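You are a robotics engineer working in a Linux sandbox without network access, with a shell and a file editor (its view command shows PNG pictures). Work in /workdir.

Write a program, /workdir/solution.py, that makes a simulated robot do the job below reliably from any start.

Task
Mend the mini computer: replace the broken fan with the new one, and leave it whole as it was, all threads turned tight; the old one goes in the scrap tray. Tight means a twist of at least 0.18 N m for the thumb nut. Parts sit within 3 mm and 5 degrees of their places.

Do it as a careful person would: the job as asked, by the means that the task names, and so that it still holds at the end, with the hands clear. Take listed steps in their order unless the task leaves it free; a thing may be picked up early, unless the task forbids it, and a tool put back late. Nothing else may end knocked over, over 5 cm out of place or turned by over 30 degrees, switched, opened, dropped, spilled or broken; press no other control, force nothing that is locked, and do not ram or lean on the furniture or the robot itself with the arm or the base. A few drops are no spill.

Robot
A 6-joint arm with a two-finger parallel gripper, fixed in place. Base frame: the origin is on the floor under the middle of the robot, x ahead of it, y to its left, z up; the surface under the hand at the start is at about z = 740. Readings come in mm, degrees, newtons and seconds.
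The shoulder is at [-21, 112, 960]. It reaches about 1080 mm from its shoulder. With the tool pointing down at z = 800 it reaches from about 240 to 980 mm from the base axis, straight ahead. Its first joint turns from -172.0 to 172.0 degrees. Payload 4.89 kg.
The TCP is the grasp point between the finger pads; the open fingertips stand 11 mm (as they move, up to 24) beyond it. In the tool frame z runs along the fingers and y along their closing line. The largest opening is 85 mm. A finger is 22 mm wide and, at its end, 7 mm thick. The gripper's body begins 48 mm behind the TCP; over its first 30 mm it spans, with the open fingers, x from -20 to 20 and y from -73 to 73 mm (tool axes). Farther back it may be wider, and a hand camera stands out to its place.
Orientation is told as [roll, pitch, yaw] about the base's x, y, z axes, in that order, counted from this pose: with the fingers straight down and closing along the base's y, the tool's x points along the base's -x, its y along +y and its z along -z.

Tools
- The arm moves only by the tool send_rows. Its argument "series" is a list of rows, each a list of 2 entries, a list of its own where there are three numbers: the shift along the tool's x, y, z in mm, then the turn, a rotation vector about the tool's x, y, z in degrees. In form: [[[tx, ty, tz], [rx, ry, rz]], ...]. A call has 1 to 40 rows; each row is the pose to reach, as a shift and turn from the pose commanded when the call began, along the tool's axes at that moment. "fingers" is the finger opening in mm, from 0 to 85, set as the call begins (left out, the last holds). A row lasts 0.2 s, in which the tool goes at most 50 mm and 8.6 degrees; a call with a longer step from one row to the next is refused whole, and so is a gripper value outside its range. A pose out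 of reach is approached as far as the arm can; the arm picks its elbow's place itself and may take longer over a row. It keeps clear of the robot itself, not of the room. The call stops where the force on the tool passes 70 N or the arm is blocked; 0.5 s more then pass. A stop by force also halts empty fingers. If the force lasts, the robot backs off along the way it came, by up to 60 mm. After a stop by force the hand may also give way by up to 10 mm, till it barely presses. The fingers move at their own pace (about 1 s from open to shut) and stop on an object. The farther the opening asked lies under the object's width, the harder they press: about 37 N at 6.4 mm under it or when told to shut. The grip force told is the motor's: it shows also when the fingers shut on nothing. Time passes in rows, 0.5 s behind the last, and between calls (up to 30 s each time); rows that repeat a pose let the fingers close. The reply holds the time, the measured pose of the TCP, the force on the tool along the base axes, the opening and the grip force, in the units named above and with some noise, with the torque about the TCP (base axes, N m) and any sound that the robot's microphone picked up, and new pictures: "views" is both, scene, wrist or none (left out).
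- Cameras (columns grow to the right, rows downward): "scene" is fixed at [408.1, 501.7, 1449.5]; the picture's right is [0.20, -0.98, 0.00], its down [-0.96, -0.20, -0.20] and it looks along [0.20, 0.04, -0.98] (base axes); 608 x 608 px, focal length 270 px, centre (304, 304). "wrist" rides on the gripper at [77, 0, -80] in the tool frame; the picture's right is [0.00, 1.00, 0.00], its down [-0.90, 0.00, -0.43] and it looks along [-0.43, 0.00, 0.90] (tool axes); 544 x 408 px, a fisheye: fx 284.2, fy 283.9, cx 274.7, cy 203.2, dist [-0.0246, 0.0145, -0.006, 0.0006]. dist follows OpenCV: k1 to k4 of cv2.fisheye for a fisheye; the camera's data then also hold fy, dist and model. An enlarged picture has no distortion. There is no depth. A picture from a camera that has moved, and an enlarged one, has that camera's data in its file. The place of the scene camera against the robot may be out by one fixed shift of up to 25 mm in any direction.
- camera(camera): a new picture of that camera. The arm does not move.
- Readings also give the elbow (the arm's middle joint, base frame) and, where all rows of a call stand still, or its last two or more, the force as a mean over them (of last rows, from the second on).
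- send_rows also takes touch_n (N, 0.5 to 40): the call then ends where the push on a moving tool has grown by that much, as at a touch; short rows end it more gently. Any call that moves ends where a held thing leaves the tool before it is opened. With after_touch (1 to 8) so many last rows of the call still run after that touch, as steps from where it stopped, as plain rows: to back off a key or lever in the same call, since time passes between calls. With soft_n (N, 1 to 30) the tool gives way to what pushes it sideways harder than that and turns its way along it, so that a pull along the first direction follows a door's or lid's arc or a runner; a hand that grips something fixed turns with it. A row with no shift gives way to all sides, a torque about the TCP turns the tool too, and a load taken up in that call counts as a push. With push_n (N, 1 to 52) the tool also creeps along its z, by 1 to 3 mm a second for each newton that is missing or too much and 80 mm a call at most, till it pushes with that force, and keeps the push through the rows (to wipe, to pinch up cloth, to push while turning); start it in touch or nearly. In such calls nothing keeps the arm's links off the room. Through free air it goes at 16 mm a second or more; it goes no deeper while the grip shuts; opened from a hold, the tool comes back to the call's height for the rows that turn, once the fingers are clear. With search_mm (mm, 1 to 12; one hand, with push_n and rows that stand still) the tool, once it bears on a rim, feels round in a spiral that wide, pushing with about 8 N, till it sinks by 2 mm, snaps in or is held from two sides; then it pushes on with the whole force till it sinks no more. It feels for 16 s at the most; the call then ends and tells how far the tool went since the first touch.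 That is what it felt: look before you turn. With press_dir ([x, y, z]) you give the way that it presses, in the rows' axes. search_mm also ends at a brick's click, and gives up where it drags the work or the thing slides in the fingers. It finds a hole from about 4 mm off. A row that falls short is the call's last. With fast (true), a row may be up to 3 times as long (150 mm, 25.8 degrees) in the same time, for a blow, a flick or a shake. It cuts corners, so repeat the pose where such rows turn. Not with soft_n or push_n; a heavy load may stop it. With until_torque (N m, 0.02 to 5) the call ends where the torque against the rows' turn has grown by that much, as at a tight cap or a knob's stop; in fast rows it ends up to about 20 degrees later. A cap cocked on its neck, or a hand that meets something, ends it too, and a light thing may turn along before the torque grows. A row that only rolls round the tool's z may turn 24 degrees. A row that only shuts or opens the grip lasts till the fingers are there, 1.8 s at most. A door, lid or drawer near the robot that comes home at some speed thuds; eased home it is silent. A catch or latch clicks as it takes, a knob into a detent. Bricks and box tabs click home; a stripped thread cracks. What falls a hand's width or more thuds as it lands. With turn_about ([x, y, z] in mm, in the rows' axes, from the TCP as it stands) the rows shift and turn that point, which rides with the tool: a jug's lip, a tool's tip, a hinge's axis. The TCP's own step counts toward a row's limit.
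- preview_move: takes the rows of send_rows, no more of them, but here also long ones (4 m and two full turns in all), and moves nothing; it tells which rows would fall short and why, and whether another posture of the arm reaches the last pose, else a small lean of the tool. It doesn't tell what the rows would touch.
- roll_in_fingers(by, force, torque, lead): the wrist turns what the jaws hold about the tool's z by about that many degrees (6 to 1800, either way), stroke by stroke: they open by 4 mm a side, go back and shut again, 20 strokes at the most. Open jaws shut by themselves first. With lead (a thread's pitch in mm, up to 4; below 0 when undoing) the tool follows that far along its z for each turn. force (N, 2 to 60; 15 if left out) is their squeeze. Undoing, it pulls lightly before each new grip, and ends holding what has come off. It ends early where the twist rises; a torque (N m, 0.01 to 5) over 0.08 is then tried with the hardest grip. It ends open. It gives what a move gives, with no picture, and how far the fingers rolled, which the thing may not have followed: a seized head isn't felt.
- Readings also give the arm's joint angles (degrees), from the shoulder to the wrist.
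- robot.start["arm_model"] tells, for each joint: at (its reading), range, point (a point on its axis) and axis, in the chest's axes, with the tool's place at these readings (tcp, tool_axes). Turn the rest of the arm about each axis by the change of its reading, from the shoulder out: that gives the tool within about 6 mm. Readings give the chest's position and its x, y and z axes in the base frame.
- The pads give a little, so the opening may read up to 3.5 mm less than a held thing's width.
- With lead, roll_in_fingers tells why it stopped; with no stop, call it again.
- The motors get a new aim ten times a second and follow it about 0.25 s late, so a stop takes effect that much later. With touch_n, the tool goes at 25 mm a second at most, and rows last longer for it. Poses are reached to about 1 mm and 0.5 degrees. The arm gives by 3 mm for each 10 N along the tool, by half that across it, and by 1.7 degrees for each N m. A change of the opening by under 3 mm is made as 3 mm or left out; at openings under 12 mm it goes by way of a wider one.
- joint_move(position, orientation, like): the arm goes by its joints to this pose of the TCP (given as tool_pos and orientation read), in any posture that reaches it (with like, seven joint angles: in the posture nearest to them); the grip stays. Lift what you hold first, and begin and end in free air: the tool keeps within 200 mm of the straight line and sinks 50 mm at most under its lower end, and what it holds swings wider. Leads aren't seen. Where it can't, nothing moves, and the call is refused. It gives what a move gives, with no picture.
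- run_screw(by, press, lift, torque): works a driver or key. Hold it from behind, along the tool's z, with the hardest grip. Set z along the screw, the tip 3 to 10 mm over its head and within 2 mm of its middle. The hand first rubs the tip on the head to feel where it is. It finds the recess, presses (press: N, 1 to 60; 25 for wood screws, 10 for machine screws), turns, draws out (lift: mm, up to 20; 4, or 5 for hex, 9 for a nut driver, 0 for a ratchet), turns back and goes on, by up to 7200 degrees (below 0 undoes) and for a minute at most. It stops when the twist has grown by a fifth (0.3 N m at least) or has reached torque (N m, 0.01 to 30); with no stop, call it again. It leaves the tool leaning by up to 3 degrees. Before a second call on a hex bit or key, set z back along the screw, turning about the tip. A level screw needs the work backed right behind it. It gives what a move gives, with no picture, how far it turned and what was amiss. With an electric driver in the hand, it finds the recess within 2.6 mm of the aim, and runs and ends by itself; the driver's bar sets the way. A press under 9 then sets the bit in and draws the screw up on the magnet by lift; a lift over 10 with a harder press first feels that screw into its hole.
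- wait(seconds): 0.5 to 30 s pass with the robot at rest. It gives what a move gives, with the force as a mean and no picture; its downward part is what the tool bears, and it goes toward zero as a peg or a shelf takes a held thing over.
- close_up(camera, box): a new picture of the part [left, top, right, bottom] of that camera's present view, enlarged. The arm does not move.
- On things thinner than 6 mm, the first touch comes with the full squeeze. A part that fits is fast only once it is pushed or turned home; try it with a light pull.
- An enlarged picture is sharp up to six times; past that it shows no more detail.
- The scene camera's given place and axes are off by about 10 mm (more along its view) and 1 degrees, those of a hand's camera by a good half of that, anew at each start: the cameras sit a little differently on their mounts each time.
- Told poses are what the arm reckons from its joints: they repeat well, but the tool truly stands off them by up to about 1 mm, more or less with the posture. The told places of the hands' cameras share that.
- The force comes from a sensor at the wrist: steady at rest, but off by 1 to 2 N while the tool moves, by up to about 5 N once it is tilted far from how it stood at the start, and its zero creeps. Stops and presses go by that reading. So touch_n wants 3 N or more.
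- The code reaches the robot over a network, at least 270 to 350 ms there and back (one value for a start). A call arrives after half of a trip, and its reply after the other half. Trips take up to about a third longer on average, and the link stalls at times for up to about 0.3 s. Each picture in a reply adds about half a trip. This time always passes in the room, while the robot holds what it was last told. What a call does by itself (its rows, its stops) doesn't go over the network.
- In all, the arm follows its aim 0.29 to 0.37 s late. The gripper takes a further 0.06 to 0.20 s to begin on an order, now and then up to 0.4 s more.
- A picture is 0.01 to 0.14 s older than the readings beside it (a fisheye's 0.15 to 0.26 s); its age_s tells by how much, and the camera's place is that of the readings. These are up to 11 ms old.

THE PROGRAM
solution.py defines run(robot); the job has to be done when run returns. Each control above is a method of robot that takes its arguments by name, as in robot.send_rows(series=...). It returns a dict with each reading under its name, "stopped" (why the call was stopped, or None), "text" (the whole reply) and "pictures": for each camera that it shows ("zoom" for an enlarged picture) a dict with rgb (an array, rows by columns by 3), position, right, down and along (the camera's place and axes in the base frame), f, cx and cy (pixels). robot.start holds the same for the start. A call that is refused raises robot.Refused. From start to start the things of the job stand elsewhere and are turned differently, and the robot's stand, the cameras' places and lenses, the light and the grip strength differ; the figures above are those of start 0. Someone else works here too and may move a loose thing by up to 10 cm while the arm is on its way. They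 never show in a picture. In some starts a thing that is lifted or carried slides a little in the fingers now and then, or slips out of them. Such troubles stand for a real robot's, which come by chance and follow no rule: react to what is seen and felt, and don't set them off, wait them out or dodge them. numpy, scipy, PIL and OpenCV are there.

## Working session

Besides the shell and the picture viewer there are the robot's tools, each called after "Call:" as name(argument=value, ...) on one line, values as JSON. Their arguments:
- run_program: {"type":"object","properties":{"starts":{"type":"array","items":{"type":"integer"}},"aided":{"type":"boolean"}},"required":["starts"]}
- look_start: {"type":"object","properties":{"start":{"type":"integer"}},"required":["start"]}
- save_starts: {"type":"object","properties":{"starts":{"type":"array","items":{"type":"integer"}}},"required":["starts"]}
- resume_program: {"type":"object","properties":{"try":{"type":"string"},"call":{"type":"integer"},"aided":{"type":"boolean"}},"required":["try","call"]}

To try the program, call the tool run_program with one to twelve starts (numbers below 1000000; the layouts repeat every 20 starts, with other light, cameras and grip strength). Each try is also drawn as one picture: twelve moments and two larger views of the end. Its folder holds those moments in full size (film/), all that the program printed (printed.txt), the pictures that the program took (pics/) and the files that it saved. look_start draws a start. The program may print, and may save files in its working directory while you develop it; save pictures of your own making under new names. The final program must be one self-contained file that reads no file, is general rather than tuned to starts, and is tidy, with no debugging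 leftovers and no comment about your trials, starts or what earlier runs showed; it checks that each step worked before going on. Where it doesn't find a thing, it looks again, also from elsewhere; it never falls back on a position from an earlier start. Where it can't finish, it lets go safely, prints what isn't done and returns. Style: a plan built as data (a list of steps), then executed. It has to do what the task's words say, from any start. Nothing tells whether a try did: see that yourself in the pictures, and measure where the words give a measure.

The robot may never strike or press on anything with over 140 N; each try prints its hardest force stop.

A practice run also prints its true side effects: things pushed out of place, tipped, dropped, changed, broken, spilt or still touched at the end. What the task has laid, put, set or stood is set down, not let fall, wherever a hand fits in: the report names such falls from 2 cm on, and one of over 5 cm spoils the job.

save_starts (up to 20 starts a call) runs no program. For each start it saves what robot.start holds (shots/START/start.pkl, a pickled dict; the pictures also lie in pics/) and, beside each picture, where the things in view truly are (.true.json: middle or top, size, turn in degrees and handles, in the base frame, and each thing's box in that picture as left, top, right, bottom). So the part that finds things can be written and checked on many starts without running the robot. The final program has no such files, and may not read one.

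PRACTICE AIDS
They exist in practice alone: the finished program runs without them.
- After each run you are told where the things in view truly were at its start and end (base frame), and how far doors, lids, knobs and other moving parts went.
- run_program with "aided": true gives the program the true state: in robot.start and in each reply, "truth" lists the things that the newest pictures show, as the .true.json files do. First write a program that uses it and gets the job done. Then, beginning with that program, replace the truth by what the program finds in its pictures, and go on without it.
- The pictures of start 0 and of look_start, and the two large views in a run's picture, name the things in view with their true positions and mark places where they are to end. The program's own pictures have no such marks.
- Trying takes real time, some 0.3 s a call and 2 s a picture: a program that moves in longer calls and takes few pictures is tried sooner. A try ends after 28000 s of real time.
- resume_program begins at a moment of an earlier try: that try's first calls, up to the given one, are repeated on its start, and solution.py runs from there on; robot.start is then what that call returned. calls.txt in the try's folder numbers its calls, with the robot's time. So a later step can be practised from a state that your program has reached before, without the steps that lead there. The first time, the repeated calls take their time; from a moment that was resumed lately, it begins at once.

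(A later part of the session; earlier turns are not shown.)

```bash
cd /workdir && cat src/a_core.py
```

```text
"""Replace the broken fan of the mini computer and leave the computer whole.

The parts are found by fitting models of their edges to pictures from the wrist camera, which is
first calibrated on the computer itself.  Lengths are in mm, angles in degrees, forces in N.
A pose is a 4 x 4 matrix.  The frame of a thing has its origin in the middle of its underside.
The frame of the hand has its origin at the TCP, z up the fingers and y along their closing line.
"""
import itertools
import math

import cv2
import numpy as np
from numpy.lib.stride_tricks import sliding_window_view
from numpy.linalg import inv, norm
from scipy.spatial.transform import Rotation

BENCH_Z = 740.0         # rough height of the bench; the true one is felt
PITCH = 1.0             # of the studs' thread
STUD_Y, STUD_TOP = 68.0, 64.4
TRAVEL = 116.0          # height of the TCP over the bench at which a load clears everything
REACH, WRIST = 895.0, 240.0     # of the upright hand from the first axis; from the TCP to the wrist
TIGHT = 0.3             # N m
ATTEMPTS = 6
TOOL_AXES = np.diag([-1.0, 1.0, -1.0])      # the tool's axes in the frame of the hand


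class Trouble(Exception):
    """An attempt has failed; the step may be tried again."""


class Stuck(Exception):
    """The job cannot go on."""


# ---------------------------------------------------------------------------------------- poses

def pose(x=0.0, y=0.0, z=0.0, roll=0.0, pitch=0.0, yaw=0.0):
    matrix = np.eye(4)
    matrix[:3, :3] = Rotation.from_euler("xyz", [roll, pitch, yaw], degrees=True).as_matrix()
    matrix[:3, 3] = x, y, z
    return matrix


def numbers(matrix):
    """x, y, z, roll, pitch and yaw of a pose."""
    return np.r_[matrix[:3, 3], Rotation.from_matrix(matrix[:3, :3]).as_euler("xyz", degrees=True)]


def apply(matrix, points):
    return points @ matrix[:3, :3].T + matrix[:3, 3]


def raised(matrix, height):
    return pose(z=height) @ matrix


def levelled(matrix, z):
    return pose(*matrix[:2, 3], z, yaw=yaw_of(matrix))


def yaw_of(matrix):
    return math.degrees(math.atan2(matrix[1, 0], matrix[0, 0]))


def tilt_of(matrix):
    return math.degrees(math.acos(np.clip(matrix[2, 2], -1, 1)))


def wrap(angle, period=360.0):
    return (angle + period / 2) % period - period / 2


# --------------------------------------------------------------------------------------- shapes

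def box(x0, x1, y0, y1):
    (x0, x1), (y0, y1) = sorted((x0, x1)), sorted((y0, y1))
    return np.array([(x0, y0), (x1, y0), (x1, y1), (x0, y1)], float)


def oblong(length, width):
    return box(-length / 2, length / 2, -width / 2, width / 2)


def bevelled(length, width, bevel):
    x, y = length / 2, width / 2
    half = np.array([(x - bevel, -y), (x, bevel - y), (x, y - bevel), (x - bevel, y)])
    return np.r_[half, -half]


def disc(radius, x=0.0, y=0.0, sides=24):
    """A regular polygon whose flats lie at that radius."""
    angle = (np.arange(sides) + 0.5) * 2 * np.pi / sides
    return np.c_[np.cos(angle), np.sin(angle)] * radius / math.cos(math.pi / sides) + (x, y)


class Solid:
    """An upright convex prism, kept as its bounding planes."""

    def __init__(self, outline, low, high):
        side = np.roll(outline, -1, 0) - outline
        outward = np.c_[side[:, 1], -side[:, 0]] / norm(side, axis=1)[:, None]
        self.normals = np.r_[np.c_[outward, np.zeros(len(side))], [(0, 0, 1), (0, 0, -1)]]
        self.offsets = np.r_[(outward * outline).sum(1), high, -low]
        self.corners = np.array([(x, y, z) for x, y in outline for z in (low, high)])

    def distance(self, points):
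        return (points @ self.normals.T - self.offsets).max(-1)

    def hides(self, eye, points, grow):
        """Whether the prism, grown by so much, lies between the eye and each point."""
        room = self.offsets + grow - self.normals @ eye
        rate = (points - eye) @ self.normals.T
        meet = room / np.where(np.abs(rate) < 1e-9, 1e-9, rate)
        enter = np.where(rate <= -1e-9, meet, 0).max(1)
        leave = np.where(rate > -1e-9, meet, 1).min(1)
        return enter < np.minimum(leave, 1)


class Shape:
    """What a thing looks like: its edges, its solid body, its symmetry and its colour."""

    def __init__(self, lines, solids, symmetry=360, tint=None, spots=(), spacing=4.0):
        points, tangents = [], []
        for outline, z in lines:
            for start, end in zip(outline, np.roll(outline, -1, 0)):
                count = max(1, round(norm(end - start) / spacing))
                for share in (np.arange(count) + 0.5) / count:
                    points.append((*(start + share * (end - start)), z))
                    tangents.append((*(end - start) / norm(end - start), 0))
        self.points, self.tangents = np.array(points), np.array(tangents)
        self.lines, self.prisms, self.solids = lines, solids, [Solid(*solid) for solid in solids]
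        covered = [solid.hides(np.array([0, 0, 1e4]), self.points, -0.25) for solid in self.solids]
        self.upper = np.flatnonzero(~np.any(covered, 0) & (self.points[:, 2] > 0))
        self.corners = np.concatenate([solid.corners for solid in self.solids])
        self.height = self.corners[:, 2].max()
        self.radius = norm(self.corners[:, :2], axis=1).max()
        self.symmetry, self.tint, self.spots = symmetry, tint, np.array(spots, float)


def is_red(r, g, b):
    return (r > 1.5 * g) & (r > 1.3 * b)


def is_blue(r, g, b):
    return (b > 1.5 * r) & (b > 1.15 * g)


def is_orange(r, g, b):
    return (r > 1.25 * g) & (r > 1.7 * b)


def is_yellow(r, g, b):
    return (g > 1.6 * b) & (r > 0.95 * g) & (r < 1.7 * g)


def is_grey(r, g, b):
    return np.maximum.reduce([r, g, b]) < 1.7 * np.minimum.reduce([r, g, b])


def block(outline, height):
    """The edges of a prism that stands on z = 0."""
    return [(outline, height), (outline, 0)]


def walls(length, width, thickness, height):
    x, y = length / 2, width / 2
    return [(outline, 0, height) for s in (-1, 1) for outline in
            (box(-x, x, s * y, s * (y - thickness)), box(s * x, s * (x - thickness), -y, y))]


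def fan_shape(tint):
    return Shape(block(oblong(50, 50), 15) + [(disc(23.4, sides=36), 15), (disc(10.3), 14.3)],
                 [(oblong(50, 50), 0, 15)], 90, tint,
                 [(x, y, 14.3) for x, y in disc(5, sides=6)], spacing=3)


SIDES = (-1, 1)
NUT = Shape([(disc(12.56, sides=12), 14), (disc(12.56, sides=12), 4), (disc(3.25), 14)],
            [(disc(12.56, sides=12), 4, 14), (disc(6, sides=6), 0, 4)],
            30, is_grey, [(x, y, 14) for x, y in disc(8, sides=6)], spacing=2)
BRACE = Shape(block(oblong(160, 18), 8) + [(disc(3.63, s * STUD_Y), 8) for s in SIDES],
              [(oblong(160, 18), 0, 8)], 180, is_red, [(x, 0, 8) for x in range(-50, 51, 10)])
CADDY = Shape([(oblong(159.6, 55.8), 3.4), (oblong(76.8, 53.6), 11.8)]
              + [(box(-33, 33, s * 11.5, s * 24.5), 11.8) for s in SIDES]
              + [(disc(3.7, s * STUD_Y), 12) for s in SIDES],
              [(oblong(159.6, 55.8), 0, 3.4), (oblong(76.8, 53.6), 0, 11.8)]
              + [(disc(7, s * STUD_Y, sides=8), 0, 12) for s in SIDES],
              180, is_grey, [(x, s * 10, 11.8) for x in (-30, 0, 30) for s in SIDES])
DUCT = Shape(block(oblong(104.6, 59), 18)
             + [(box(x - 2.4, x + 2.4, -17.9, 17.9), 18) for x in (-37.85, -27.85, -17.85, -7.85)],
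             [(oblong(104.6, 59), 0, 18)], 360, is_blue,
             [(x, s * 24, 18) for x in (-40, -20, 0, 20, 40) for s in SIDES])
OLD_FAN, NEW_FAN = fan_shape(is_grey), fan_shape(is_orange)
TRAY = Shape([(bevelled(119, 99, 5), 30), (bevelled(114, 94, 4), 30)], walls(119, 99, 2.5, 30), 180,
             is_yellow, [(s * 45, y, 4) for y in (-30, 0, 30) for s in SIDES], spacing=5)
CASE = Shape([(oblong(180, 180), 25.8), (oblong(174.3, 174.3), 25.8), (box(-32.7, 79, -32.55, 32.55), 17.7)]
             + [(box(-75.85, -50.2, s * 8.15, s * 75.8), 10.4) for s in SIDES]
             + [(box(-70.2, -56.8, s * (y - 5.7), s * (y + 5.7)), 10.9)
                for y in (18.5, 34.5, 50.5, 66.5) for s in SIDES]
             + [(disc(3, x, s * 72, sides=12), 13.8) for x in (50, 60, 70) for s in SIDES],
             walls(180, 180, 2.85, 25.8)
             + [(oblong(180, 180), 0, 7), (box(-32.7, 79, -32.55, 32.55), 0, 17.7), (box(29, 79, -26, 26), 0, 33)]
             + [(disc(5, 0, s * STUD_Y, sides=6), 0, 36.4) for s in SIDES]
             + [(disc(3, 0, s * STUD_Y, sides=6), 0, STUD_TOP) for s in SIDES])


def assembled(parts):
    """The shape of the case with these parts in their seats."""
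    def moved(outline, seat):
        return outline @ seat[:2, :2].T + seat[:2, 3]

    lines = [(moved(outline, part.seat), z + part.seat[2, 3])
             for part in parts if part.shape is not NUT for outline, z in part.shape.lines]
    solids = [(moved(outline, part.seat), low + part.seat[2, 3], high + part.seat[2, 3])
              for part in parts for outline, low, high in part.shape.prisms]
    return Shape(CASE.lines + lines, CASE.prisms + solids, 360, is_red,
                 [(0, y, 56.4) for y in range(-40, 41, 10)])


def finger_reach(opening):
    """How far the fingertips stand beyond the TCP; they swing on links as they close."""
    return math.sqrt(57.5 ** 2 - (opening / 2 - 5.5) ** 2) - 33.4


def hand_solids(opening):
    """The pads, the links behind them and the body of the gripper."""
    tip, y = -finger_reach(opening), opening / 2
    return [Solid(box(-20, 20, -73, 73), 48, 140)] + [Solid(*solid) for s in SIDES for solid in (
        (box(-11, 11, s * y, s * (y + 7.5)), tip, tip + 38),
        (box(-8, 8, s * (y + 7), s * (y + 14)), tip + 10, tip + 38),
        (box(-14, 14, s * (y + 5), s * (y + 24)), tip + 28, tip + 55),
        (box(-20, 20, s * (y + 2), s * max(y + 30, 62)), tip + 45, 50))]


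class Thing:
    """A thing of the job and what is known of its whereabouts."""

    def __init__(self, name, shape, seat=None, width=0.0, grip_height=0.0, lead_in=0.0):
        self.name, self.shape = name, shape
        self.seat = seat                    # its place, in the frame of the case
        self.width = width                  # between the faces that are gripped
        self.grip_height = grip_height      # of the fingertips over its underside
        self.lead_in = lead_in              # over its seat, where it first meets what guides it
        self.pose = None                    # in the base frame, while that is known
        self.seated = False
        self.turns = 0.0                    # by which a nut has been undone

    def opening(self):
        """Of the fingers, as they come down round it or let it go."""
        return self.width + 10


# --------------------------------------------------------------------------------------- vision

class View:
    """A picture, and the pose of the camera that took it (x right, y down, z along)."""

    def __init__(self, picture, camera, hand=None, opening=0.0):
        self.lens, self.camera, self.hand, self.opening = picture, camera, hand, opening
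        self.image = cv2.GaussianBlur(picture["rgb"].astype(np.float32), (0, 0), 0.9)

    def project(self, points, camera=None):
        return project(self.lens, self.camera if camera is None else camera, points)

    def sample(self, pixels):
        pixels = pixels.astype(np.float32)
        return cv2.remap(self.image, pixels[..., 0], pixels[..., 1], cv2.INTER_LINEAR,
                         borderMode=cv2.BORDER_REPLICATE)

    def shows(self, points, bodies=()):
        """Which points lie in the picture, clear of the hand and of the (solids, pose, grow) bodies."""
        pixels = self.project(points)
        size = np.array(self.image.shape[1::-1])
        ahead = apply(inv(self.camera), points)
        seen = ((pixels > 3) & (pixels < size - 4)).all(1) & (ahead[:, 2] > 0.53 * norm(ahead, axis=1))
        if self.hand is not None:
            bodies = [*bodies, (hand_solids(self.opening), self.hand, 0.7)]
        for solids, place, grow in bodies:
            eye, local = apply(inv(place), self.camera[:3, 3]), apply(inv(place), points)
            for solid in solids:
                seen &= ~solid.hides(eye, local, grow)
        return seen

    def scale(self, point):
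        """Pixels to the mm at a point."""
        return norm(self.project(point + self.camera[:3, 0]) - self.project(point))

    def edges(self, points, tangents, reach):
        """The nearest clear edge across each model edge: its pixel, the normal, and if there is one."""
        pixels = self.project(points)
        along = self.project(points + 0.1 * tangents) - pixels
        along /= norm(along, axis=1)[:, None] + 1e-9
        across = np.c_[-along[:, 1], along[:, 0]]
        steps = np.arange(-math.ceil(reach) - 1, math.ceil(reach) + 1.25, 0.5)
        line = pixels[:, None] + steps[None, :, None] * across[:, None]
        profile = np.mean([self.sample(line + k * along[:, None]) for k in (-2, 0, 2)], 0)
        slope = norm(profile[:, 2:] - profile[:, :-2], axis=2)
        before, middle, after, steps = slope[:, :-2], slope[:, 1:-1], slope[:, 2:], steps[2:-2]
        merit = np.minimum(middle, 20) * np.exp(-(steps / reach) ** 2) * ((middle > before) & (middle >= after))
        best = np.arange(len(points)), merit.argmax(1)
        bend = np.minimum(before[best] - 2 * middle[best] + after[best], -1e-6)
        shift = steps[best[1]] + 0.25 * np.clip((before[best] - after[best]) / bend, -1, 1)
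        return pixels + shift[:, None] * across, across, (merit[best] > 0) & (middle[best] > 3)


def project(lens, camera, points):
    local = (points - camera[:3, 3]) @ camera[:3, :3]
    if "dist" in lens:
        off_axis = np.hypot(local[..., 0], local[..., 1]) + 1e-9
        angle = np.arctan2(off_axis, local[..., 2])
        factor = angle * np.polyval([*lens["dist"][::-1], 1], angle ** 2) / off_axis
    else:
        factor = 1 / np.maximum(local[..., 2], 1e-3)
    return np.stack([lens["cx"] - 0.5 + lens["f"] * factor * local[..., 0],
                     lens["cy"] - 0.5 + lens.get("fy", lens["f"]) * factor * local[..., 1]], -1)


def camera_of(picture):
    """The pose that a picture tells for its camera."""
    camera = np.eye(4)
    axes = np.array([picture["right"], picture["down"], picture["along"]], float).T
    camera[:3, :3], camera[:3, 3] = Rotation.from_matrix(axes).as_matrix(), picture["position"]
    return camera


def plane_grid(place, half, step, z=0.0):
    """Points of a square grid, so many steps to each side, in a plane of that frame."""
    x, y = np.meshgrid(*[np.arange(-half, half + 1) * step] * 2, indexing="ij")
    return apply(place, np.stack([x, y, np.full(x.shape, z)], -1))


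def edge_field(view, grid):
    """Edge directions on a grid, as complex numbers of twice the angle and of size up to one."""
    flat = view.sample(view.project(grid))
    slope = (cv2.Sobel(flat, cv2.CV_32F, 0, 1) + 1j * cv2.Sobel(flat, cv2.CV_32F, 1, 0)) / 8
    field = (slope ** 2).sum(2)
    field = (field / (np.abs(field) + 16)).astype(np.complex64)
    return cv2.GaussianBlur(field.view(np.float32).reshape(*field.shape, 2), (0, 0), 0.9).view(np.complex64)[..., 0]


def match(view, shape, guess, radius, turn, step, count=1):
    """Slide and turn a shape in the plane of the guess; the best (score, pose) pairs."""
    upper = shape.upper[::max(1, len(shape.upper) // 150)]
    points, tangents = shape.points[upper], shape.tangents[upper]
    levels, level = np.unique(np.round(points[:, 2] / step / 2) * step * 2, return_inverse=True)
    slide, margin = math.ceil(radius / step), math.ceil(shape.radius / step) + 1
    fields = [edge_field(view, plane_grid(guess, slide + margin, step, points[level == k, 2].mean()))
              for k in range(len(levels))]
    windows = sliding_window_view(np.array(fields), (2 * slide + 1,) * 2, axis=(1, 2))
    turn = min(turn, shape.symmetry / 2)
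    yaws = np.linspace(-turn, turn, 2 * math.ceil(math.radians(turn) * shape.radius / step / 2) + 1)
    scores = []
    for yaw in yaws:
        cells = np.round(apply(pose(yaw=yaw), points)[:, :2] / step).astype(int) + margin
        along = apply(pose(yaw=yaw), tangents)
        weights = -(along[:, 0] - 1j * along[:, 1]).astype(np.complex64) ** 2 / len(points)
        scores.append(np.tensordot(weights, windows[level, cells[:, 0], cells[:, 1]], 1).real)
    score, best_yaw = np.max(scores, 0), yaws[np.argmax(scores, 0)]
    found, apart = [], math.ceil(6 / step)
    for _ in range(count):
        i, j = np.unravel_index(score.argmax(), score.shape)
        found.append((score[i, j], guess @ pose((i - slide) * step, (j - slide) * step, yaw=best_yaw[i, j])))
        score[max(0, i - apart):i + apart + 1, max(0, j - apart):j + apart + 1] = -1
    return found


def solve(residuals, start, doubt, tolerance):
    """Robust least squares, in which the unknowns are drawn to zero by their doubt."""
    values = np.array(start, float)
    for _ in range(4):
        errors = residuals(values)
        slopes = np.array([residuals(values + nudge) - errors for nudge in np.eye(len(values)) * 0.01]).T / 0.01
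        weights = 1 / (tolerance ** 2 + errors ** 2) / 4
        values -= np.linalg.solve(slopes.T @ (slopes * weights[:, None]) + np.diag(doubt ** -2.0),
                                  slopes.T @ (errors * weights) + values / doubt ** 2)
    return values


def refine(view, shape, guess, doubt, bodies=(), reach=2.5):
    """Draw a shape's edges onto those of the picture; its pose and the share of them that agree."""
    doubt, change, place = np.array(doubt, float), np.zeros(6), guess
    scale = view.scale(guess[:3, 3])
    for share in (1, 0.6, 0.35, 0.2, 0.1):
        seen = view.shows(apply(place, shape.points), [*bodies, (shape.solids, place, -0.25)])
        if seen.sum() < max(20, 0.15 * len(seen)):
            return place, 0.0
        points, span = shape.points[seen], max(2.0, reach * share * scale)
        pixels, across, clear = view.edges(apply(place, points), shape.tangents[seen] @ place[:3, :3].T, span)

        def residuals(values):
            return ((view.project(apply(guess @ pose(*values), points)) - pixels) * across).sum(1)[clear]

        change = solve(residuals, change, doubt, span / 4)
        place = guess @ pose(*change)
    agreement = (np.abs(residuals(change)) < max(0.9, 0.25 * scale)).sum()
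    return place, agreement / max(len(points), 0.35 * len(shape.upper))


def has_tint(view, shape, place, bodies=()):
    if shape.tint is None:
        return True
    spots = apply(place, shape.spots)
    spots = spots[view.shows(spots, bodies)]
    return len(spots) > 1 and shape.tint(*view.sample(view.project(spots)[None])[0].T).mean() > 0.5


# ------------------------------------------------------------------------------------------ arm

class Arm:
    """Moves the hand through poses in the base frame, and takes its pictures."""

    def __init__(self, robot):
        self.robot, self.reading = robot, robot.start
        self.aim = self.hand()                          # the pose last commanded
        self.lens = robot.start["pictures"]["wrist"]
        self.mount = inv(self.hand()) @ camera_of(self.lens)
        self.wrist_range = robot.start["arm_model"]["range"][-1][1] - 7
        self.first_axis = np.array(robot.start["arm_model"]["point"][0][:2]) + robot.start["chest position"][:2]

    def hand(self):
        return pose(*self.reading["tool_pos"], *self.reading["orientation"])

    def opening(self):
        return self.reading["grip_width"]

    def wrist(self, place):
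        """The angle that the last joint will have at a pose."""
        bearing = [math.degrees(math.atan2(p[1, 3], p[0, 3])) for p in (self.hand(), place)]
        turn = yaw_of(self.hand()) - yaw_of(place) + bearing[1] - bearing[0]
        return wrap(self.reading["joint angles"][-1] + turn)

    def follow(self, path, **options):
        """Go through the poses, one to a row; tells whether the end was reached."""
        rows = []
        for place in path:
            step = inv(self.aim) @ place
            turn = Rotation.from_matrix(step[:3, :3]).as_rotvec(degrees=True)
            rows.append([(TOOL_AXES @ step[:3, 3]).tolist(), (TOOL_AXES @ turn).tolist()])
        self.reading = self.robot.send_rows(series=rows, **options)
        if not self.reading["stopped"]:
            self.aim = path[-1]
            return True
        start, way, hand = self.aim, path[-1][:3, 3] - self.aim[:3, 3], self.hand()
        self.aim = hand.copy()
        if norm(way) > 1 and np.allclose(start[:3, :3], path[-1][:3, :3], atol=0.01):
            self.aim = pose(*way * (way @ (hand - start)[:3, 3]) / (way @ way)) @ start
        return False

    def within_reach(self, place):
        """The pose, leant about the TCP as far as it takes to reach it."""
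        outward = place[:2, 3] - self.first_axis
        lean = math.asin(np.clip((norm(outward) - REACH) / WRIST, 0, 0.4))
        leant = place.copy()
        axis = np.array([outward[1], -outward[0], 0]) / norm(outward)
        leant[:3, :3] = Rotation.from_rotvec(lean * axis).as_matrix() @ place[:3, :3]
        return leant

    def way_to(self, place):
        """The change of the pose's numbers, turning the way round that the wrist allows."""
        change = numbers(place) - numbers(self.aim)
        turn = self.reading["joint angles"][-1] - self.wrist(place)
        change[5] = turn + wrap(change[5] - turn)
        return change

    def go(self, place, **options):
        """Go straight to a pose, through what should be free air."""
        change = self.way_to(place)
        spare = abs(change[5]) - 8 * (norm(change[:3]) / 40 + 1)
        if spare > 24 and tilt_of(self.aim) < 3:
            self.must(self.spin(math.copysign(spare, change[5]), **options))
            change = self.way_to(place)
        rows = max(1, math.ceil(norm(change[:3]) / 40), math.ceil(norm(change[3:]) / 8))
        shares = np.r_[0.35 / rows, (np.arange(1, rows + 1) - 0.3) / rows, 1, 1]
        path = [pose(*numbers(self.aim) + share * change) for share in shares]
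        for first in range(0, len(path), 40):
            self.must(self.follow(path[first:first + 40], **options))

    def must(self, arrived):
        if not arrived:
            raise Trouble("the arm was stopped: " + self.reading["stopped"])

    def creep(self, rise, force, slow=8.0, **options):
        """Move straight up or down until that force is felt; tells whether it went all the way.

        The steps are short over the last so many mm of a way down and the first of a way up.
        """
        slow = min(slow, abs(rise))
        short, rest = math.ceil(slow / 1.3), abs(rise) - slow
        long = math.ceil(rest / 5)
        steps = [slow / max(short, 1)] * short + [rest / max(long, 1)] * long
        heights = np.cumsum(steps if rise > 0 else steps[::-1]) * np.sign(rise)
        return self.follow([raised(self.aim, height) for height in heights], touch_n=force, **options)

    def settle(self, place):
        """Come down onto a pose in short steps, and take out the arm's offset on the way."""
        self.go(raised(place, 2.4))
        for height in (1.2, 0):
            offset = numbers(inv(self.hand()) @ raised(place, height + 1.2))
            aim = raised(self.aim @ pose(*0.7 * offset), -1.2)
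            self.must(self.follow([aim, aim]))

    def spin(self, angle, rise=0.0, step=24.0, **options):
        """Turn the hand about its own axis, anticlockwise from above, after the fingers have moved."""
        rows = math.ceil(abs(angle) / step)
        first = 0 if "fingers" in options else 1
        return self.follow([self.aim @ pose(z=rise * k / rows, yaw=angle * k / rows)
                            for k in range(first, rows + 1)], **options)

    def grip(self, opening):
        self.follow([self.aim], fingers=float(np.clip(opening, 0, 85)))

    def force(self):
        """The upward force on the hand."""
        return self.reading["contact_force"][2]

    def look(self, points=None, margin=10.0):
        """A picture from the resting hand: the whole view, or a close-up of the points."""
        if points is None:
            picture = self.robot.camera(camera="wrist")["pictures"]["wrist"]
        else:
            around = np.concatenate([points + (x, y, 0) for x, y in oblong(2 * margin, 2 * margin)])
            pixels = project(self.lens, self.hand() @ self.mount, around)
            size = np.array(self.lens["rgb"].shape[1::-1])
            low = np.clip(pixels.min(0), size * 0.12, size * 0.75)
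            high = np.clip(pixels.max(0), low + 40, size * 0.9)
            reply = self.robot.close_up(camera="wrist", box=[round(v) for v in (*low, *high)])
            picture = reply["pictures"]["zoom"]
        return View(picture, self.hand() @ self.mount, self.hand(), self.opening())
```

```bash
cd /workdir && cat src/b_job.py
```

```text
# ------------------------------------------------------------------------------------------ mat

class Mat:
    """Where the mat round the computer has been seen bare."""
    STEP, HALF = 3.0, 115

    def __init__(self, centre):
        self.centre, self.grid = centre, plane_grid(centre, self.HALF, self.STEP)
        self.bare = np.zeros(self.grid.shape[:2], bool)
        self.hue = None

    def update(self, view, bodies):
        colours = np.log(view.sample(view.project(self.grid)) + 4)
        hues = colours - colours.mean(2, keepdims=True)
        seen = view.shows(self.grid.reshape(-1, 3), bodies).reshape(self.bare.shape)
        if self.hue is None:
            away = np.abs(apply(inv(self.centre), self.grid)).max(2)
            self.hue = np.median(hues[seen & (away > 100) & (away < 130)], 0)
        self.bare[seen] = norm(hues - self.hue, axis=2)[seen] < 0.15

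    def covered(self, shape, place, margin):
        local = apply(inv(place), self.grid)[..., :2]
        return (np.abs(local) < np.abs(shape.corners[:, :2]).max(0) + margin).all(2)

    def spots(self, thing, taken, gap):
        """Poses at which a thing would lie on bare mat with room for the fingers, nearest first."""
        free = self.bare.copy()
        for other, place in taken:
            free &= ~self.covered(other.shape, place, gap if other.shape is CASE else gap + 10)
        offsets = np.abs(np.arange(-40, 41) * self.STEP)
        x, y = offsets[:, None], offsets[None, :]
        length, width = np.abs(thing.shape.corners[:, :2]).max(0) + 5
        print_ = ((x < length) & (y < width)) | ((x < 15) & (y < thing.opening() / 2 + 12))
        found = []
        for yaw, footprint in ((0, print_), (90, print_.T)):
            fits = cv2.erode(free.astype(np.uint8), footprint.astype(np.uint8), borderValue=0)
            found += [(point, yaw) for point in self.grid[::2, ::2][fits[::2, ::2] > 0]]
        home = (self.centre @ thing.seat)[:3, 3]
        found.sort(key=lambda spot: norm(spot[0] - home))
        return (pose(*point, yaw=yaw_of(self.centre) + yaw) for point, yaw in found
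                if point[0] < self.centre[0, 3] + 60)       # the leaflet stands behind the mat


# ------------------------------------------------------------------------------------------ job

LYING = (3, 3, 0.03, 0.02, 0.02, 5)     # doubts about the pose of a thing that lies flat,
HELD = (3, 0.7, 3, 1.5, 5, 2)           # of one in the fingers,
FREE = (5, 5, 5, 2, 2, 3)               # and of one seen with a camera not yet calibrated


class Job:
    """The things of the job, and the steps that deal with them."""

    def __init__(self, robot):
        self.arm, self.bench, self.mat = Arm(robot), BENCH_Z, None
        self.case, self.tray = Thing("computer", CASE), Thing("scrap tray", TRAY)
        self.old_fan = Thing("broken fan", OLD_FAN, pose(z=18), 50, 5.5, 3.5)
        self.new_fan = Thing("new fan", NEW_FAN, pose(z=18), 50, 5.5, 3.5)
        self.duct = Thing("air duct", DUCT, pose(22.75, 0, 18), 59, 6, 15.5)
        self.caddy = Thing("drive caddy", CADDY, pose(z=36.4, yaw=90), 54, 5, 28)
        self.brace = Thing("brace", BRACE, pose(z=48.4, yaw=90), 18, 1.7, 16)
        self.nuts = [Thing(f"{name} thumb nut", NUT, pose(0, s * STUD_Y, 56.4), 25, 4, 8)
                     for s, name in zip(SIDES, ("right", "left"))]
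        self.covers = [self.duct, self.caddy, self.brace]
        self.things = [self.case, self.tray, self.old_fan, self.new_fan, *self.covers, *self.nuts]
        for part in (self.old_fan, *self.covers, *self.nuts):
            part.seated = True
        self.held, self.in_hand = None, None

    # -- what is where

    def put_case(self, place):
        self.case.pose = levelled(place, self.bench)
        for thing in self.things:
            if thing.seated:
                thing.pose = self.case.pose @ thing.seat

    def standing(self, *besides):
        return [thing for thing in self.things
                if thing.pose is not None and thing is not self.held and thing not in besides]

    def bodies(self, *besides):
        """What may hide something from the camera."""
        bodies = [(thing.shape.solids, thing.pose, 0.7) for thing in self.standing(*besides)]
        if self.held and self.held not in besides:
            bodies.append((self.held.shape.solids, self.arm.hand() @ self.in_hand, 1.5))
        return bodies

    def clearance(self, hand, opening, *besides):
        """The room between the hand at that pose and the things that stand about."""
        solids = hand_solids(opening)
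        tips = apply(hand, np.concatenate([solid.corners for solid in solids]))
        room = [30.0]
        for thing in self.standing(*besides):
            rim = apply(inv(hand) @ thing.pose, np.r_[thing.shape.points, thing.shape.corners])
            room += [solid.distance(rim).min() for solid in solids]
            room += [solid.distance(apply(inv(thing.pose), tips)).min() for solid in thing.shape.solids]
        return min(room)

    def sight(self, view, thing, guess, radius, doubt=LYING, turn=15.0):
        """The pose of a thing that lies near the guess, or None."""
        step = max(0.8, 1.2 / view.scale(guess[:3, 3]), thing.shape.radius / 80)
        _, place = match(view, thing.shape, guess, radius, turn, step)[0]
        bodies = self.bodies(thing)
        place, agreement = refine(view, thing.shape, place, doubt, bodies)
        return place if agreement > 0.55 and has_tint(view, thing.shape, place, bodies) else None

    def spot(self, view, thing, shape, around, radius):
        """The pose of a thing that lies anywhere in the plane of a pose, or None."""
        step = max(1.2 / view.scale(around[:3, 3]), shape.radius / 35)
        bodies = self.bodies(thing)
        twins = [other.pose[:3, 3] for other in self.standing(thing) if other.shape is shape]
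        best = 0.55, None
        for _, place in match(view, shape, around, radius, 180, step, 6):
            place, agreement = refine(view, shape, place, LYING, bodies, 2 * step)
            if (agreement > best[0] and has_tint(view, shape, place, bodies)
                    and all(norm(place[:3, 3] - twin) > 15 for twin in twins)):
                best = agreement, place
        return best[1]

    def overlook(self, x, y, height=260.0, yaw=0.0):
        """The whole view from above a place on the bench, and that place."""
        self.rise()
        self.arm.go(self.arm.within_reach(pose(x, y, self.bench + height, yaw=yaw) @ pose(x=-50)),
                    **({} if self.held else {"fingers": 85}))
        view = self.arm.look()
        if self.mat:
            self.mat.update(view, self.bodies())
        return view, pose(x, y, self.bench)

    def search(self, thing):
        """Look for a loose thing from above: where it was last, and then all round the computer."""
        x, y = self.case.pose[:2, 3]
        lookouts = [(x - 60, y + 170, 0), (x - 60, y - 120, 0), (x - 40, y + 250, 60), (x - 40, y - 150, -60),
                    (x - 220, y + 250, 0), (x - 220, y - 100, 0)]
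        if thing.pose is not None:
            lookouts.insert(0, (*thing.pose[:2, 3], 0))
        thing.pose, thing.seated = None, False
        for x, y, yaw in lookouts:
            view, around = self.overlook(x, y, 140 if self.held or thing.shape is NUT else 220, yaw)
            thing.pose = self.spot(view, thing, thing.shape, around, 200)
            if thing.pose is not None:
                return
        raise Trouble(f"the {thing.name} is not to be seen")

    def locate(self, thing):
        """Take a close look at a thing from where the hand is; tells whether it was there."""
        subject = self.case if thing.seated else thing
        view = self.arm.look(apply(subject.pose, subject.shape.corners), 14)
        place = self.sight(view, subject, subject.pose, 14)
        if place is None:
            return False
        if subject is self.case:
            self.put_case(place)
        if thing.seated:
            view = self.arm.look(apply(thing.pose, thing.shape.corners), 8)
            place = self.sight(view, thing, thing.pose, 3)
        if place is not None:
            thing.pose = place
        return place is not None

    def locate_case(self):
        """Find the case from where the hand is, or else from above."""
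        if not self.locate(self.case):
            view, around = self.overlook(*self.case.pose[:2, 3], 160)
            place = self.spot(view, self.case, CASE, around, 120)
            if place is not None:
                self.put_case(place)
            raise Trouble("the computer is not where it was")

    # -- carrying

    def rise(self):
        """Go straight up to the height for travel."""
        arm = self.arm
        for _ in range(4):
            left = self.bench + TRAVEL - arm.aim[2, 3]
            if left < 2:
                return
            if arm.creep(left, 5, slow=4 if self.held else 0):
                continue
            self.check_grip()
            arm.aim = arm.hand()
        raise Stuck("the hand is caught on something")

    def travel(self, place, **options):
        """Go to the height for travel, and there over that pose of the hand."""
        self.rise()
        self.arm.go(self.arm.within_reach(levelled(place, self.bench + TRAVEL)), **options)

    def check_grip(self):
        thing = self.held
        if thing and abs(self.arm.opening() - thing.width) > 3.5:
            thing.pose, self.held = levelled(self.arm.hand() @ self.in_hand, self.bench), None
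            raise Trouble(f"the {thing.name} has slipped out of the fingers")

    def check_hold(self):
        """See how the held thing sits in the fingers."""
        self.check_grip()
        thing, hand = self.held, self.arm.hand()
        view = self.arm.look(apply(hand @ self.in_hand, thing.shape.corners), 5)
        doubt = (*HELD[:5], 8) if thing.shape is NUT else HELD
        best = 0.55, None
        for sunk, pitch in itertools.product((0, -3, -6), (0, 6, -6, 14, -14)):
            _, place = match(view, thing.shape, hand @ self.in_hand @ pose(z=sunk, pitch=pitch), 8, 2, 0.8)[0]
            place, agreement = refine(view, thing.shape, place, doubt)
            if agreement > best[0]:
                best = agreement, place
            if agreement > 0.78:
                break
        if best[1] is None:
            raise Trouble(f"the {thing.name} sits askew in the fingers")
        self.in_hand = inv(hand) @ best[1]
        if math.radians(tilt_of(self.in_hand)) * thing.shape.radius < 0.4:
            square = hand @ levelled(self.in_hand, self.in_hand[2, 3])
            self.in_hand = inv(hand) @ refine(view, thing.shape, square, (1, 1, 1, 0.02, 0.02, 1), reach=1)[0]

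    def roomiest(self, hands, thing, wrist):
        """Of the poses that leave the fingers most room, the one with the last joint nearest that angle."""
        hands = [hand for hand in hands if abs(self.arm.wrist(hand)) < self.arm.wrist_range] or hands
        rooms = [min(self.clearance(hand, thing.opening(), thing), 2 if thing.seated else 6) for hand in hands]
        if max(rooms) < -1:
            raise Trouble(f"there is no room for the fingers round the {thing.name}")
        return min((hand for hand, room in zip(hands, rooms) if room > max(rooms) - 0.5),
                   key=lambda hand: abs(self.arm.wrist(hand) - wrist))

    def grasp_for(self, thing, wrist):
        """The hand's pose for gripping a thing."""
        height = thing.grip_height + finger_reach(thing.width)
        yaws = range(0, 360, min(180, thing.shape.symmetry))
        return self.roomiest([thing.pose @ pose(z=height, yaw=yaw) for yaw in yaws], thing, wrist)

    def take(self, thing, wrist=0.0):
        """Find a thing and close the fingers on it."""
        arm = self.arm
        if thing.pose is None:
            self.search(thing)
        self.travel(self.grasp_for(thing, wrist), fingers=thing.opening())
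        if not self.locate(thing):
            if thing.seated:
                self.locate_case()
            else:
                self.search(thing)
            raise Trouble(f"the {thing.name} was not where it had been")
        grasp = arm.within_reach(self.grasp_for(thing, wrist))
        above = min(30.0, arm.aim[2, 3] - grasp[2, 3] - 3)
        if abs(arm.way_to(grasp)[5]) > 20:
            self.travel(grasp)
        arm.settle(raised(grasp, above))
        arm.must(arm.creep(-above, 4, slow=3))
        arm.grip(thing.width - 10)
        if abs(arm.opening() - thing.width) > 2.5:
            arm.grip(thing.opening())
            raise Trouble(f"the fingers have not closed on the {thing.name}")
        self.held, self.in_hand = thing, inv(arm.hand()) @ thing.pose

    def work_loose(self, thing):
        """Lift a part by a few mm; if it holds, twist it to and fro, for a hard pull would lift the case."""
        arm = self.arm
        start, idle = arm.aim, min(arm.force(), 1.0)
        for twist in (0, 1.5, -1.5, 2, -2, 2.5, -2.5, 3, -3):
            arm.must(arm.follow([raised(start, 3) @ pose(yaw=twist)] * 2))
            if arm.force() > idle - 3.5:
                arm.must(arm.follow([raised(start, 4.5)] * 2))
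                if arm.force() > idle - 3.5:
                    return
        arm.follow([start] * 2)
        self.let_go()
        raise Trouble(f"the {thing.name} does not come loose")

    def pick_up(self, thing):
        if self.held is not thing:
            self.take(thing)
        if thing.seated:
            self.work_loose(thing)
            thing.seated = False
        self.rise()
        self.check_grip()

    def hand_for(self, place, wrist=None):
        """The hand's pose that brings the held thing to a pose, or to one that is as good."""
        hands = [place @ pose(yaw=yaw) @ inv(self.in_hand) for yaw in range(0, 360, self.held.shape.symmetry)]
        return self.roomiest(hands, self.held, self.arm.wrist(self.arm.aim) if wrist is None else wrist)

    def let_go(self):
        thing, self.held = self.held, None
        thing.pose = self.arm.hand() @ self.in_hand
        self.arm.grip(thing.opening())
        self.rise()

    def set_down(self, place):
        """Lower the held thing onto a free level place, and let go when it is borne."""
        arm, thing = self.arm, self.held
        self.check_hold()
        hand = arm.within_reach(self.hand_for(place))
        arm.go(raised(hand, 34))
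        self.check_grip()
        touched = not arm.creep(-38, 3, slow=9)
        self.check_grip()
        if not touched or arm.hand()[2, 3] > hand[2, 3] + 6:
            raise Trouble(f"the {thing.name} has not come down where it should")
        self.let_go()
        thing.pose = levelled(thing.pose, place[2, 3])

    def free_spot(self, thing):
        """A place on the mat for a thing that leaves room for those that are still to come off."""
        coming = [part for part in (self.caddy, self.brace, self.duct) if part.seated and part is not thing]
        for gap, others in ((10, coming), (3, coming), (3, [])):
            taken = [(other, other.pose) for other in self.standing(thing) if not other.seated]
            for part in (*others, thing):
                reach = pose(z=part.grip_height + finger_reach(part.width))
                place = next((place for place in self.mat.spots(part, taken, gap)
                              if self.clearance(place @ reach, part.opening(), part) > 6), None)
                if place is None:
                    break
                taken.append((part, place))
            else:
                return levelled(place, self.bench)
        raise Stuck(f"there is no room on the mat for the {thing.name}")

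    # -- the steps

    def find_computer(self):
        whole = assembled([*self.covers, *self.nuts])
        for x, y in ((650, 250), (650, 0), (600, 480), (650, -250), (450, 250), (450, -150)):
            view, around = self.overlook(x, y, 280)
            place = self.spot(view, self.case, whole, around, 200)
            if place is not None:
                return self.put_case(place)
        raise Trouble("the computer is not to be seen")

    def calibrate(self):
        """Find how the camera really sits on the hand, from views of the computer from all sides."""
        arm, whole = self.arm, assembled([*self.covers, *self.nuts])
        views = []
        for x, y, z, yaw in ((-30, 0, 200, 0), (30, 40, 130, -90), (-10, -50, 130, -10),
                             (30, -30, 130, 80), (0, 30, 150, 165)):
            arm.go(pose(x, y, z) @ pose(*self.case.pose[:3, 3], yaw=yaw), fingers=85)
            views.append(arm.look(apply(self.case.pose, whole.corners), 14))
        for radius in (16, 3):
            sightings = []
            for view in views:
                view.camera = view.hand @ arm.mount
                _, place = match(view, whole, self.case.pose, radius, 3, 2.0 if radius > 3 else 1.0)[0]
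                place, agreement = refine(view, whole, place, FREE, reach=radius / 5 + 2)
                if agreement > 0.55:
                    points = whole.points[view.shows(apply(place, whole.points), [(whole.solids, place, -0.25)])]
                    sightings.append((view, points, view.project(apply(place, points))))
            if len(sightings) < 4:
                self.find_computer()
                raise Trouble("the views of the computer are not clear")

            def residuals(values):
                mount = arm.mount @ pose(*values[:6])
                place = self.case.pose @ pose(*values[6:8], yaw=values[8])
                return np.concatenate([(view.project(apply(place, points), view.hand @ mount) - pixels).ravel()
                                       for view, points, pixels in sightings])

            values = solve(residuals, np.zeros(9), np.array([8, 8, 8, 2, 2, 2, 20, 20, 5.0]), 3.0)
            if np.median(np.abs(residuals(values))) > 2:
                raise Trouble("the views of the computer do not agree")
            arm.mount = arm.mount @ pose(*values[:6])
            self.put_case(self.case.pose @ pose(*values[6:8], yaw=values[8]))

    def feel_height(self):
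        """Touch the brace with shut fingers: the pictures cannot tell the camera's height on the hand."""
        arm, top = self.arm, self.brace.pose @ pose(z=BRACE.height)
        touch = pose(*top[:2, 3], top[2, 3] + finger_reach(4), yaw=yaw_of(self.case.pose))
        self.travel(touch, fingers=4)
        arm.go(raised(touch, 7))
        if arm.creep(-14, 3, slow=14):
            raise Trouble("the brace was not felt")
        arm.follow([raised(arm.aim, -1.2)] * 2)
        error = arm.hand()[2, 3] - finger_reach(arm.opening()) - top[2, 3]
        self.bench += error
        arm.mount = raised(arm.mount, error)
        self.put_case(self.case.pose)

    def survey(self):
        """Map the mat, and find the tray and the new fan."""
        self.mat = Mat(self.case.pose)
        x, y = self.case.pose[:2, 3]
        for side in (-130, 170):
            view, around = self.overlook(x + 10, y + side, 220)
            for thing in (self.tray, self.new_fan):
                if thing.pose is None:
                    thing.pose = self.spot(view, thing, thing.shape, around, 200)
        for thing in (self.tray, self.new_fan):
            if thing.pose is None:
                self.search(thing)

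    def on_thread(self, idle):
        """Whether the held nut hangs on its stud; if it does not, the hand stays a little higher."""
        arm, start = self.arm, self.arm.aim
        for height in np.arange(1, 5) * 0.95:
            arm.follow([raised(start, height)] * 2)
            if arm.force() < idle - 1.6:
                arm.follow([start])
                return True
        return False

    def undo(self, nut):
        """Turn a nut until it comes off its stud."""
        arm = self.arm
        if self.held is not nut:
            self.take(nut, 150)
        for _ in range(14):
            idle = arm.force()
            stroke = 30 * math.floor((arm.reading["joint angles"][-1] + arm.wrist_range) / 30)
            if stroke:
                arm.must(arm.spin(stroke, PITCH * stroke / 360, fingers=nut.width - 10))
                nut.turns += stroke / 360
                if nut.turns > 4.5 and not self.on_thread(idle):
                    return
            arm.must(arm.spin(-330 if arm.reading["joint angles"][-1] + 330 < arm.wrist_range else -300,
                              fingers=nut.opening()))
        raise Stuck(f"the {nut.name} does not come off")

    def lay_aside(self, thing):
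        if thing.shape is NUT and thing.seated:
            self.undo(thing)
            thing.seated = False
        self.pick_up(thing)
        place = self.free_spot(thing)
        self.travel(self.hand_for(place))
        self.set_down(place)

    def scrap(self, fan):
        self.pick_up(fan)
        tray = self.tray
        if tray.pose is None:
            self.search(tray)
        hands = [tray.pose @ pose(yaw=yaw) for yaw in (90, -90)]
        self.travel(min(hands, key=lambda hand: abs(self.arm.wrist(hand))))
        if not self.locate(tray):
            self.search(tray)
            raise Trouble("the tray was not where it had been")
        self.set_down(tray.pose @ pose(z=4))

    def bring_over_seat(self, thing, wrist=None):
        """Hold a thing just over what will guide it into its seat."""
        arm = self.arm
        self.travel(self.hand_for(self.case.pose @ thing.seat, wrist))
        self.locate_case()
        self.check_hold()
        hand = self.hand_for(self.case.pose @ thing.seat)
        if raised(hand, thing.lead_in + 12)[2, 3] < arm.aim[2, 3] - 10:
            arm.go(raised(hand, thing.lead_in + 12))
            self.check_hold()
            hand = self.hand_for(self.case.pose @ thing.seat)
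        arm.settle(raised(hand, thing.lead_in + 2))
        return hand

    def install(self, thing):
        arm = self.arm
        self.pick_up(thing)
        hand = self.bring_over_seat(thing)
        for force in (3, 5, 7):
            arm.creep(hand[2, 3] - 3 - arm.aim[2, 3], force, slow=40)
            self.check_grip()
            gap = arm.hand()[2, 3] - hand[2, 3]
            if gap < 1 or gap > thing.lead_in - 2:
                break
        if thing is self.duct and gap < 4:
            arm.creep(-10, 24, slow=10)
            gap = arm.hand()[2, 3] - hand[2, 3]
        if gap > 1:
            raise Trouble(f"the {thing.name} stopped {gap:.1f} mm over its seat")
        self.let_go()
        thing.seated = True
        self.put_case(self.case.pose)
```

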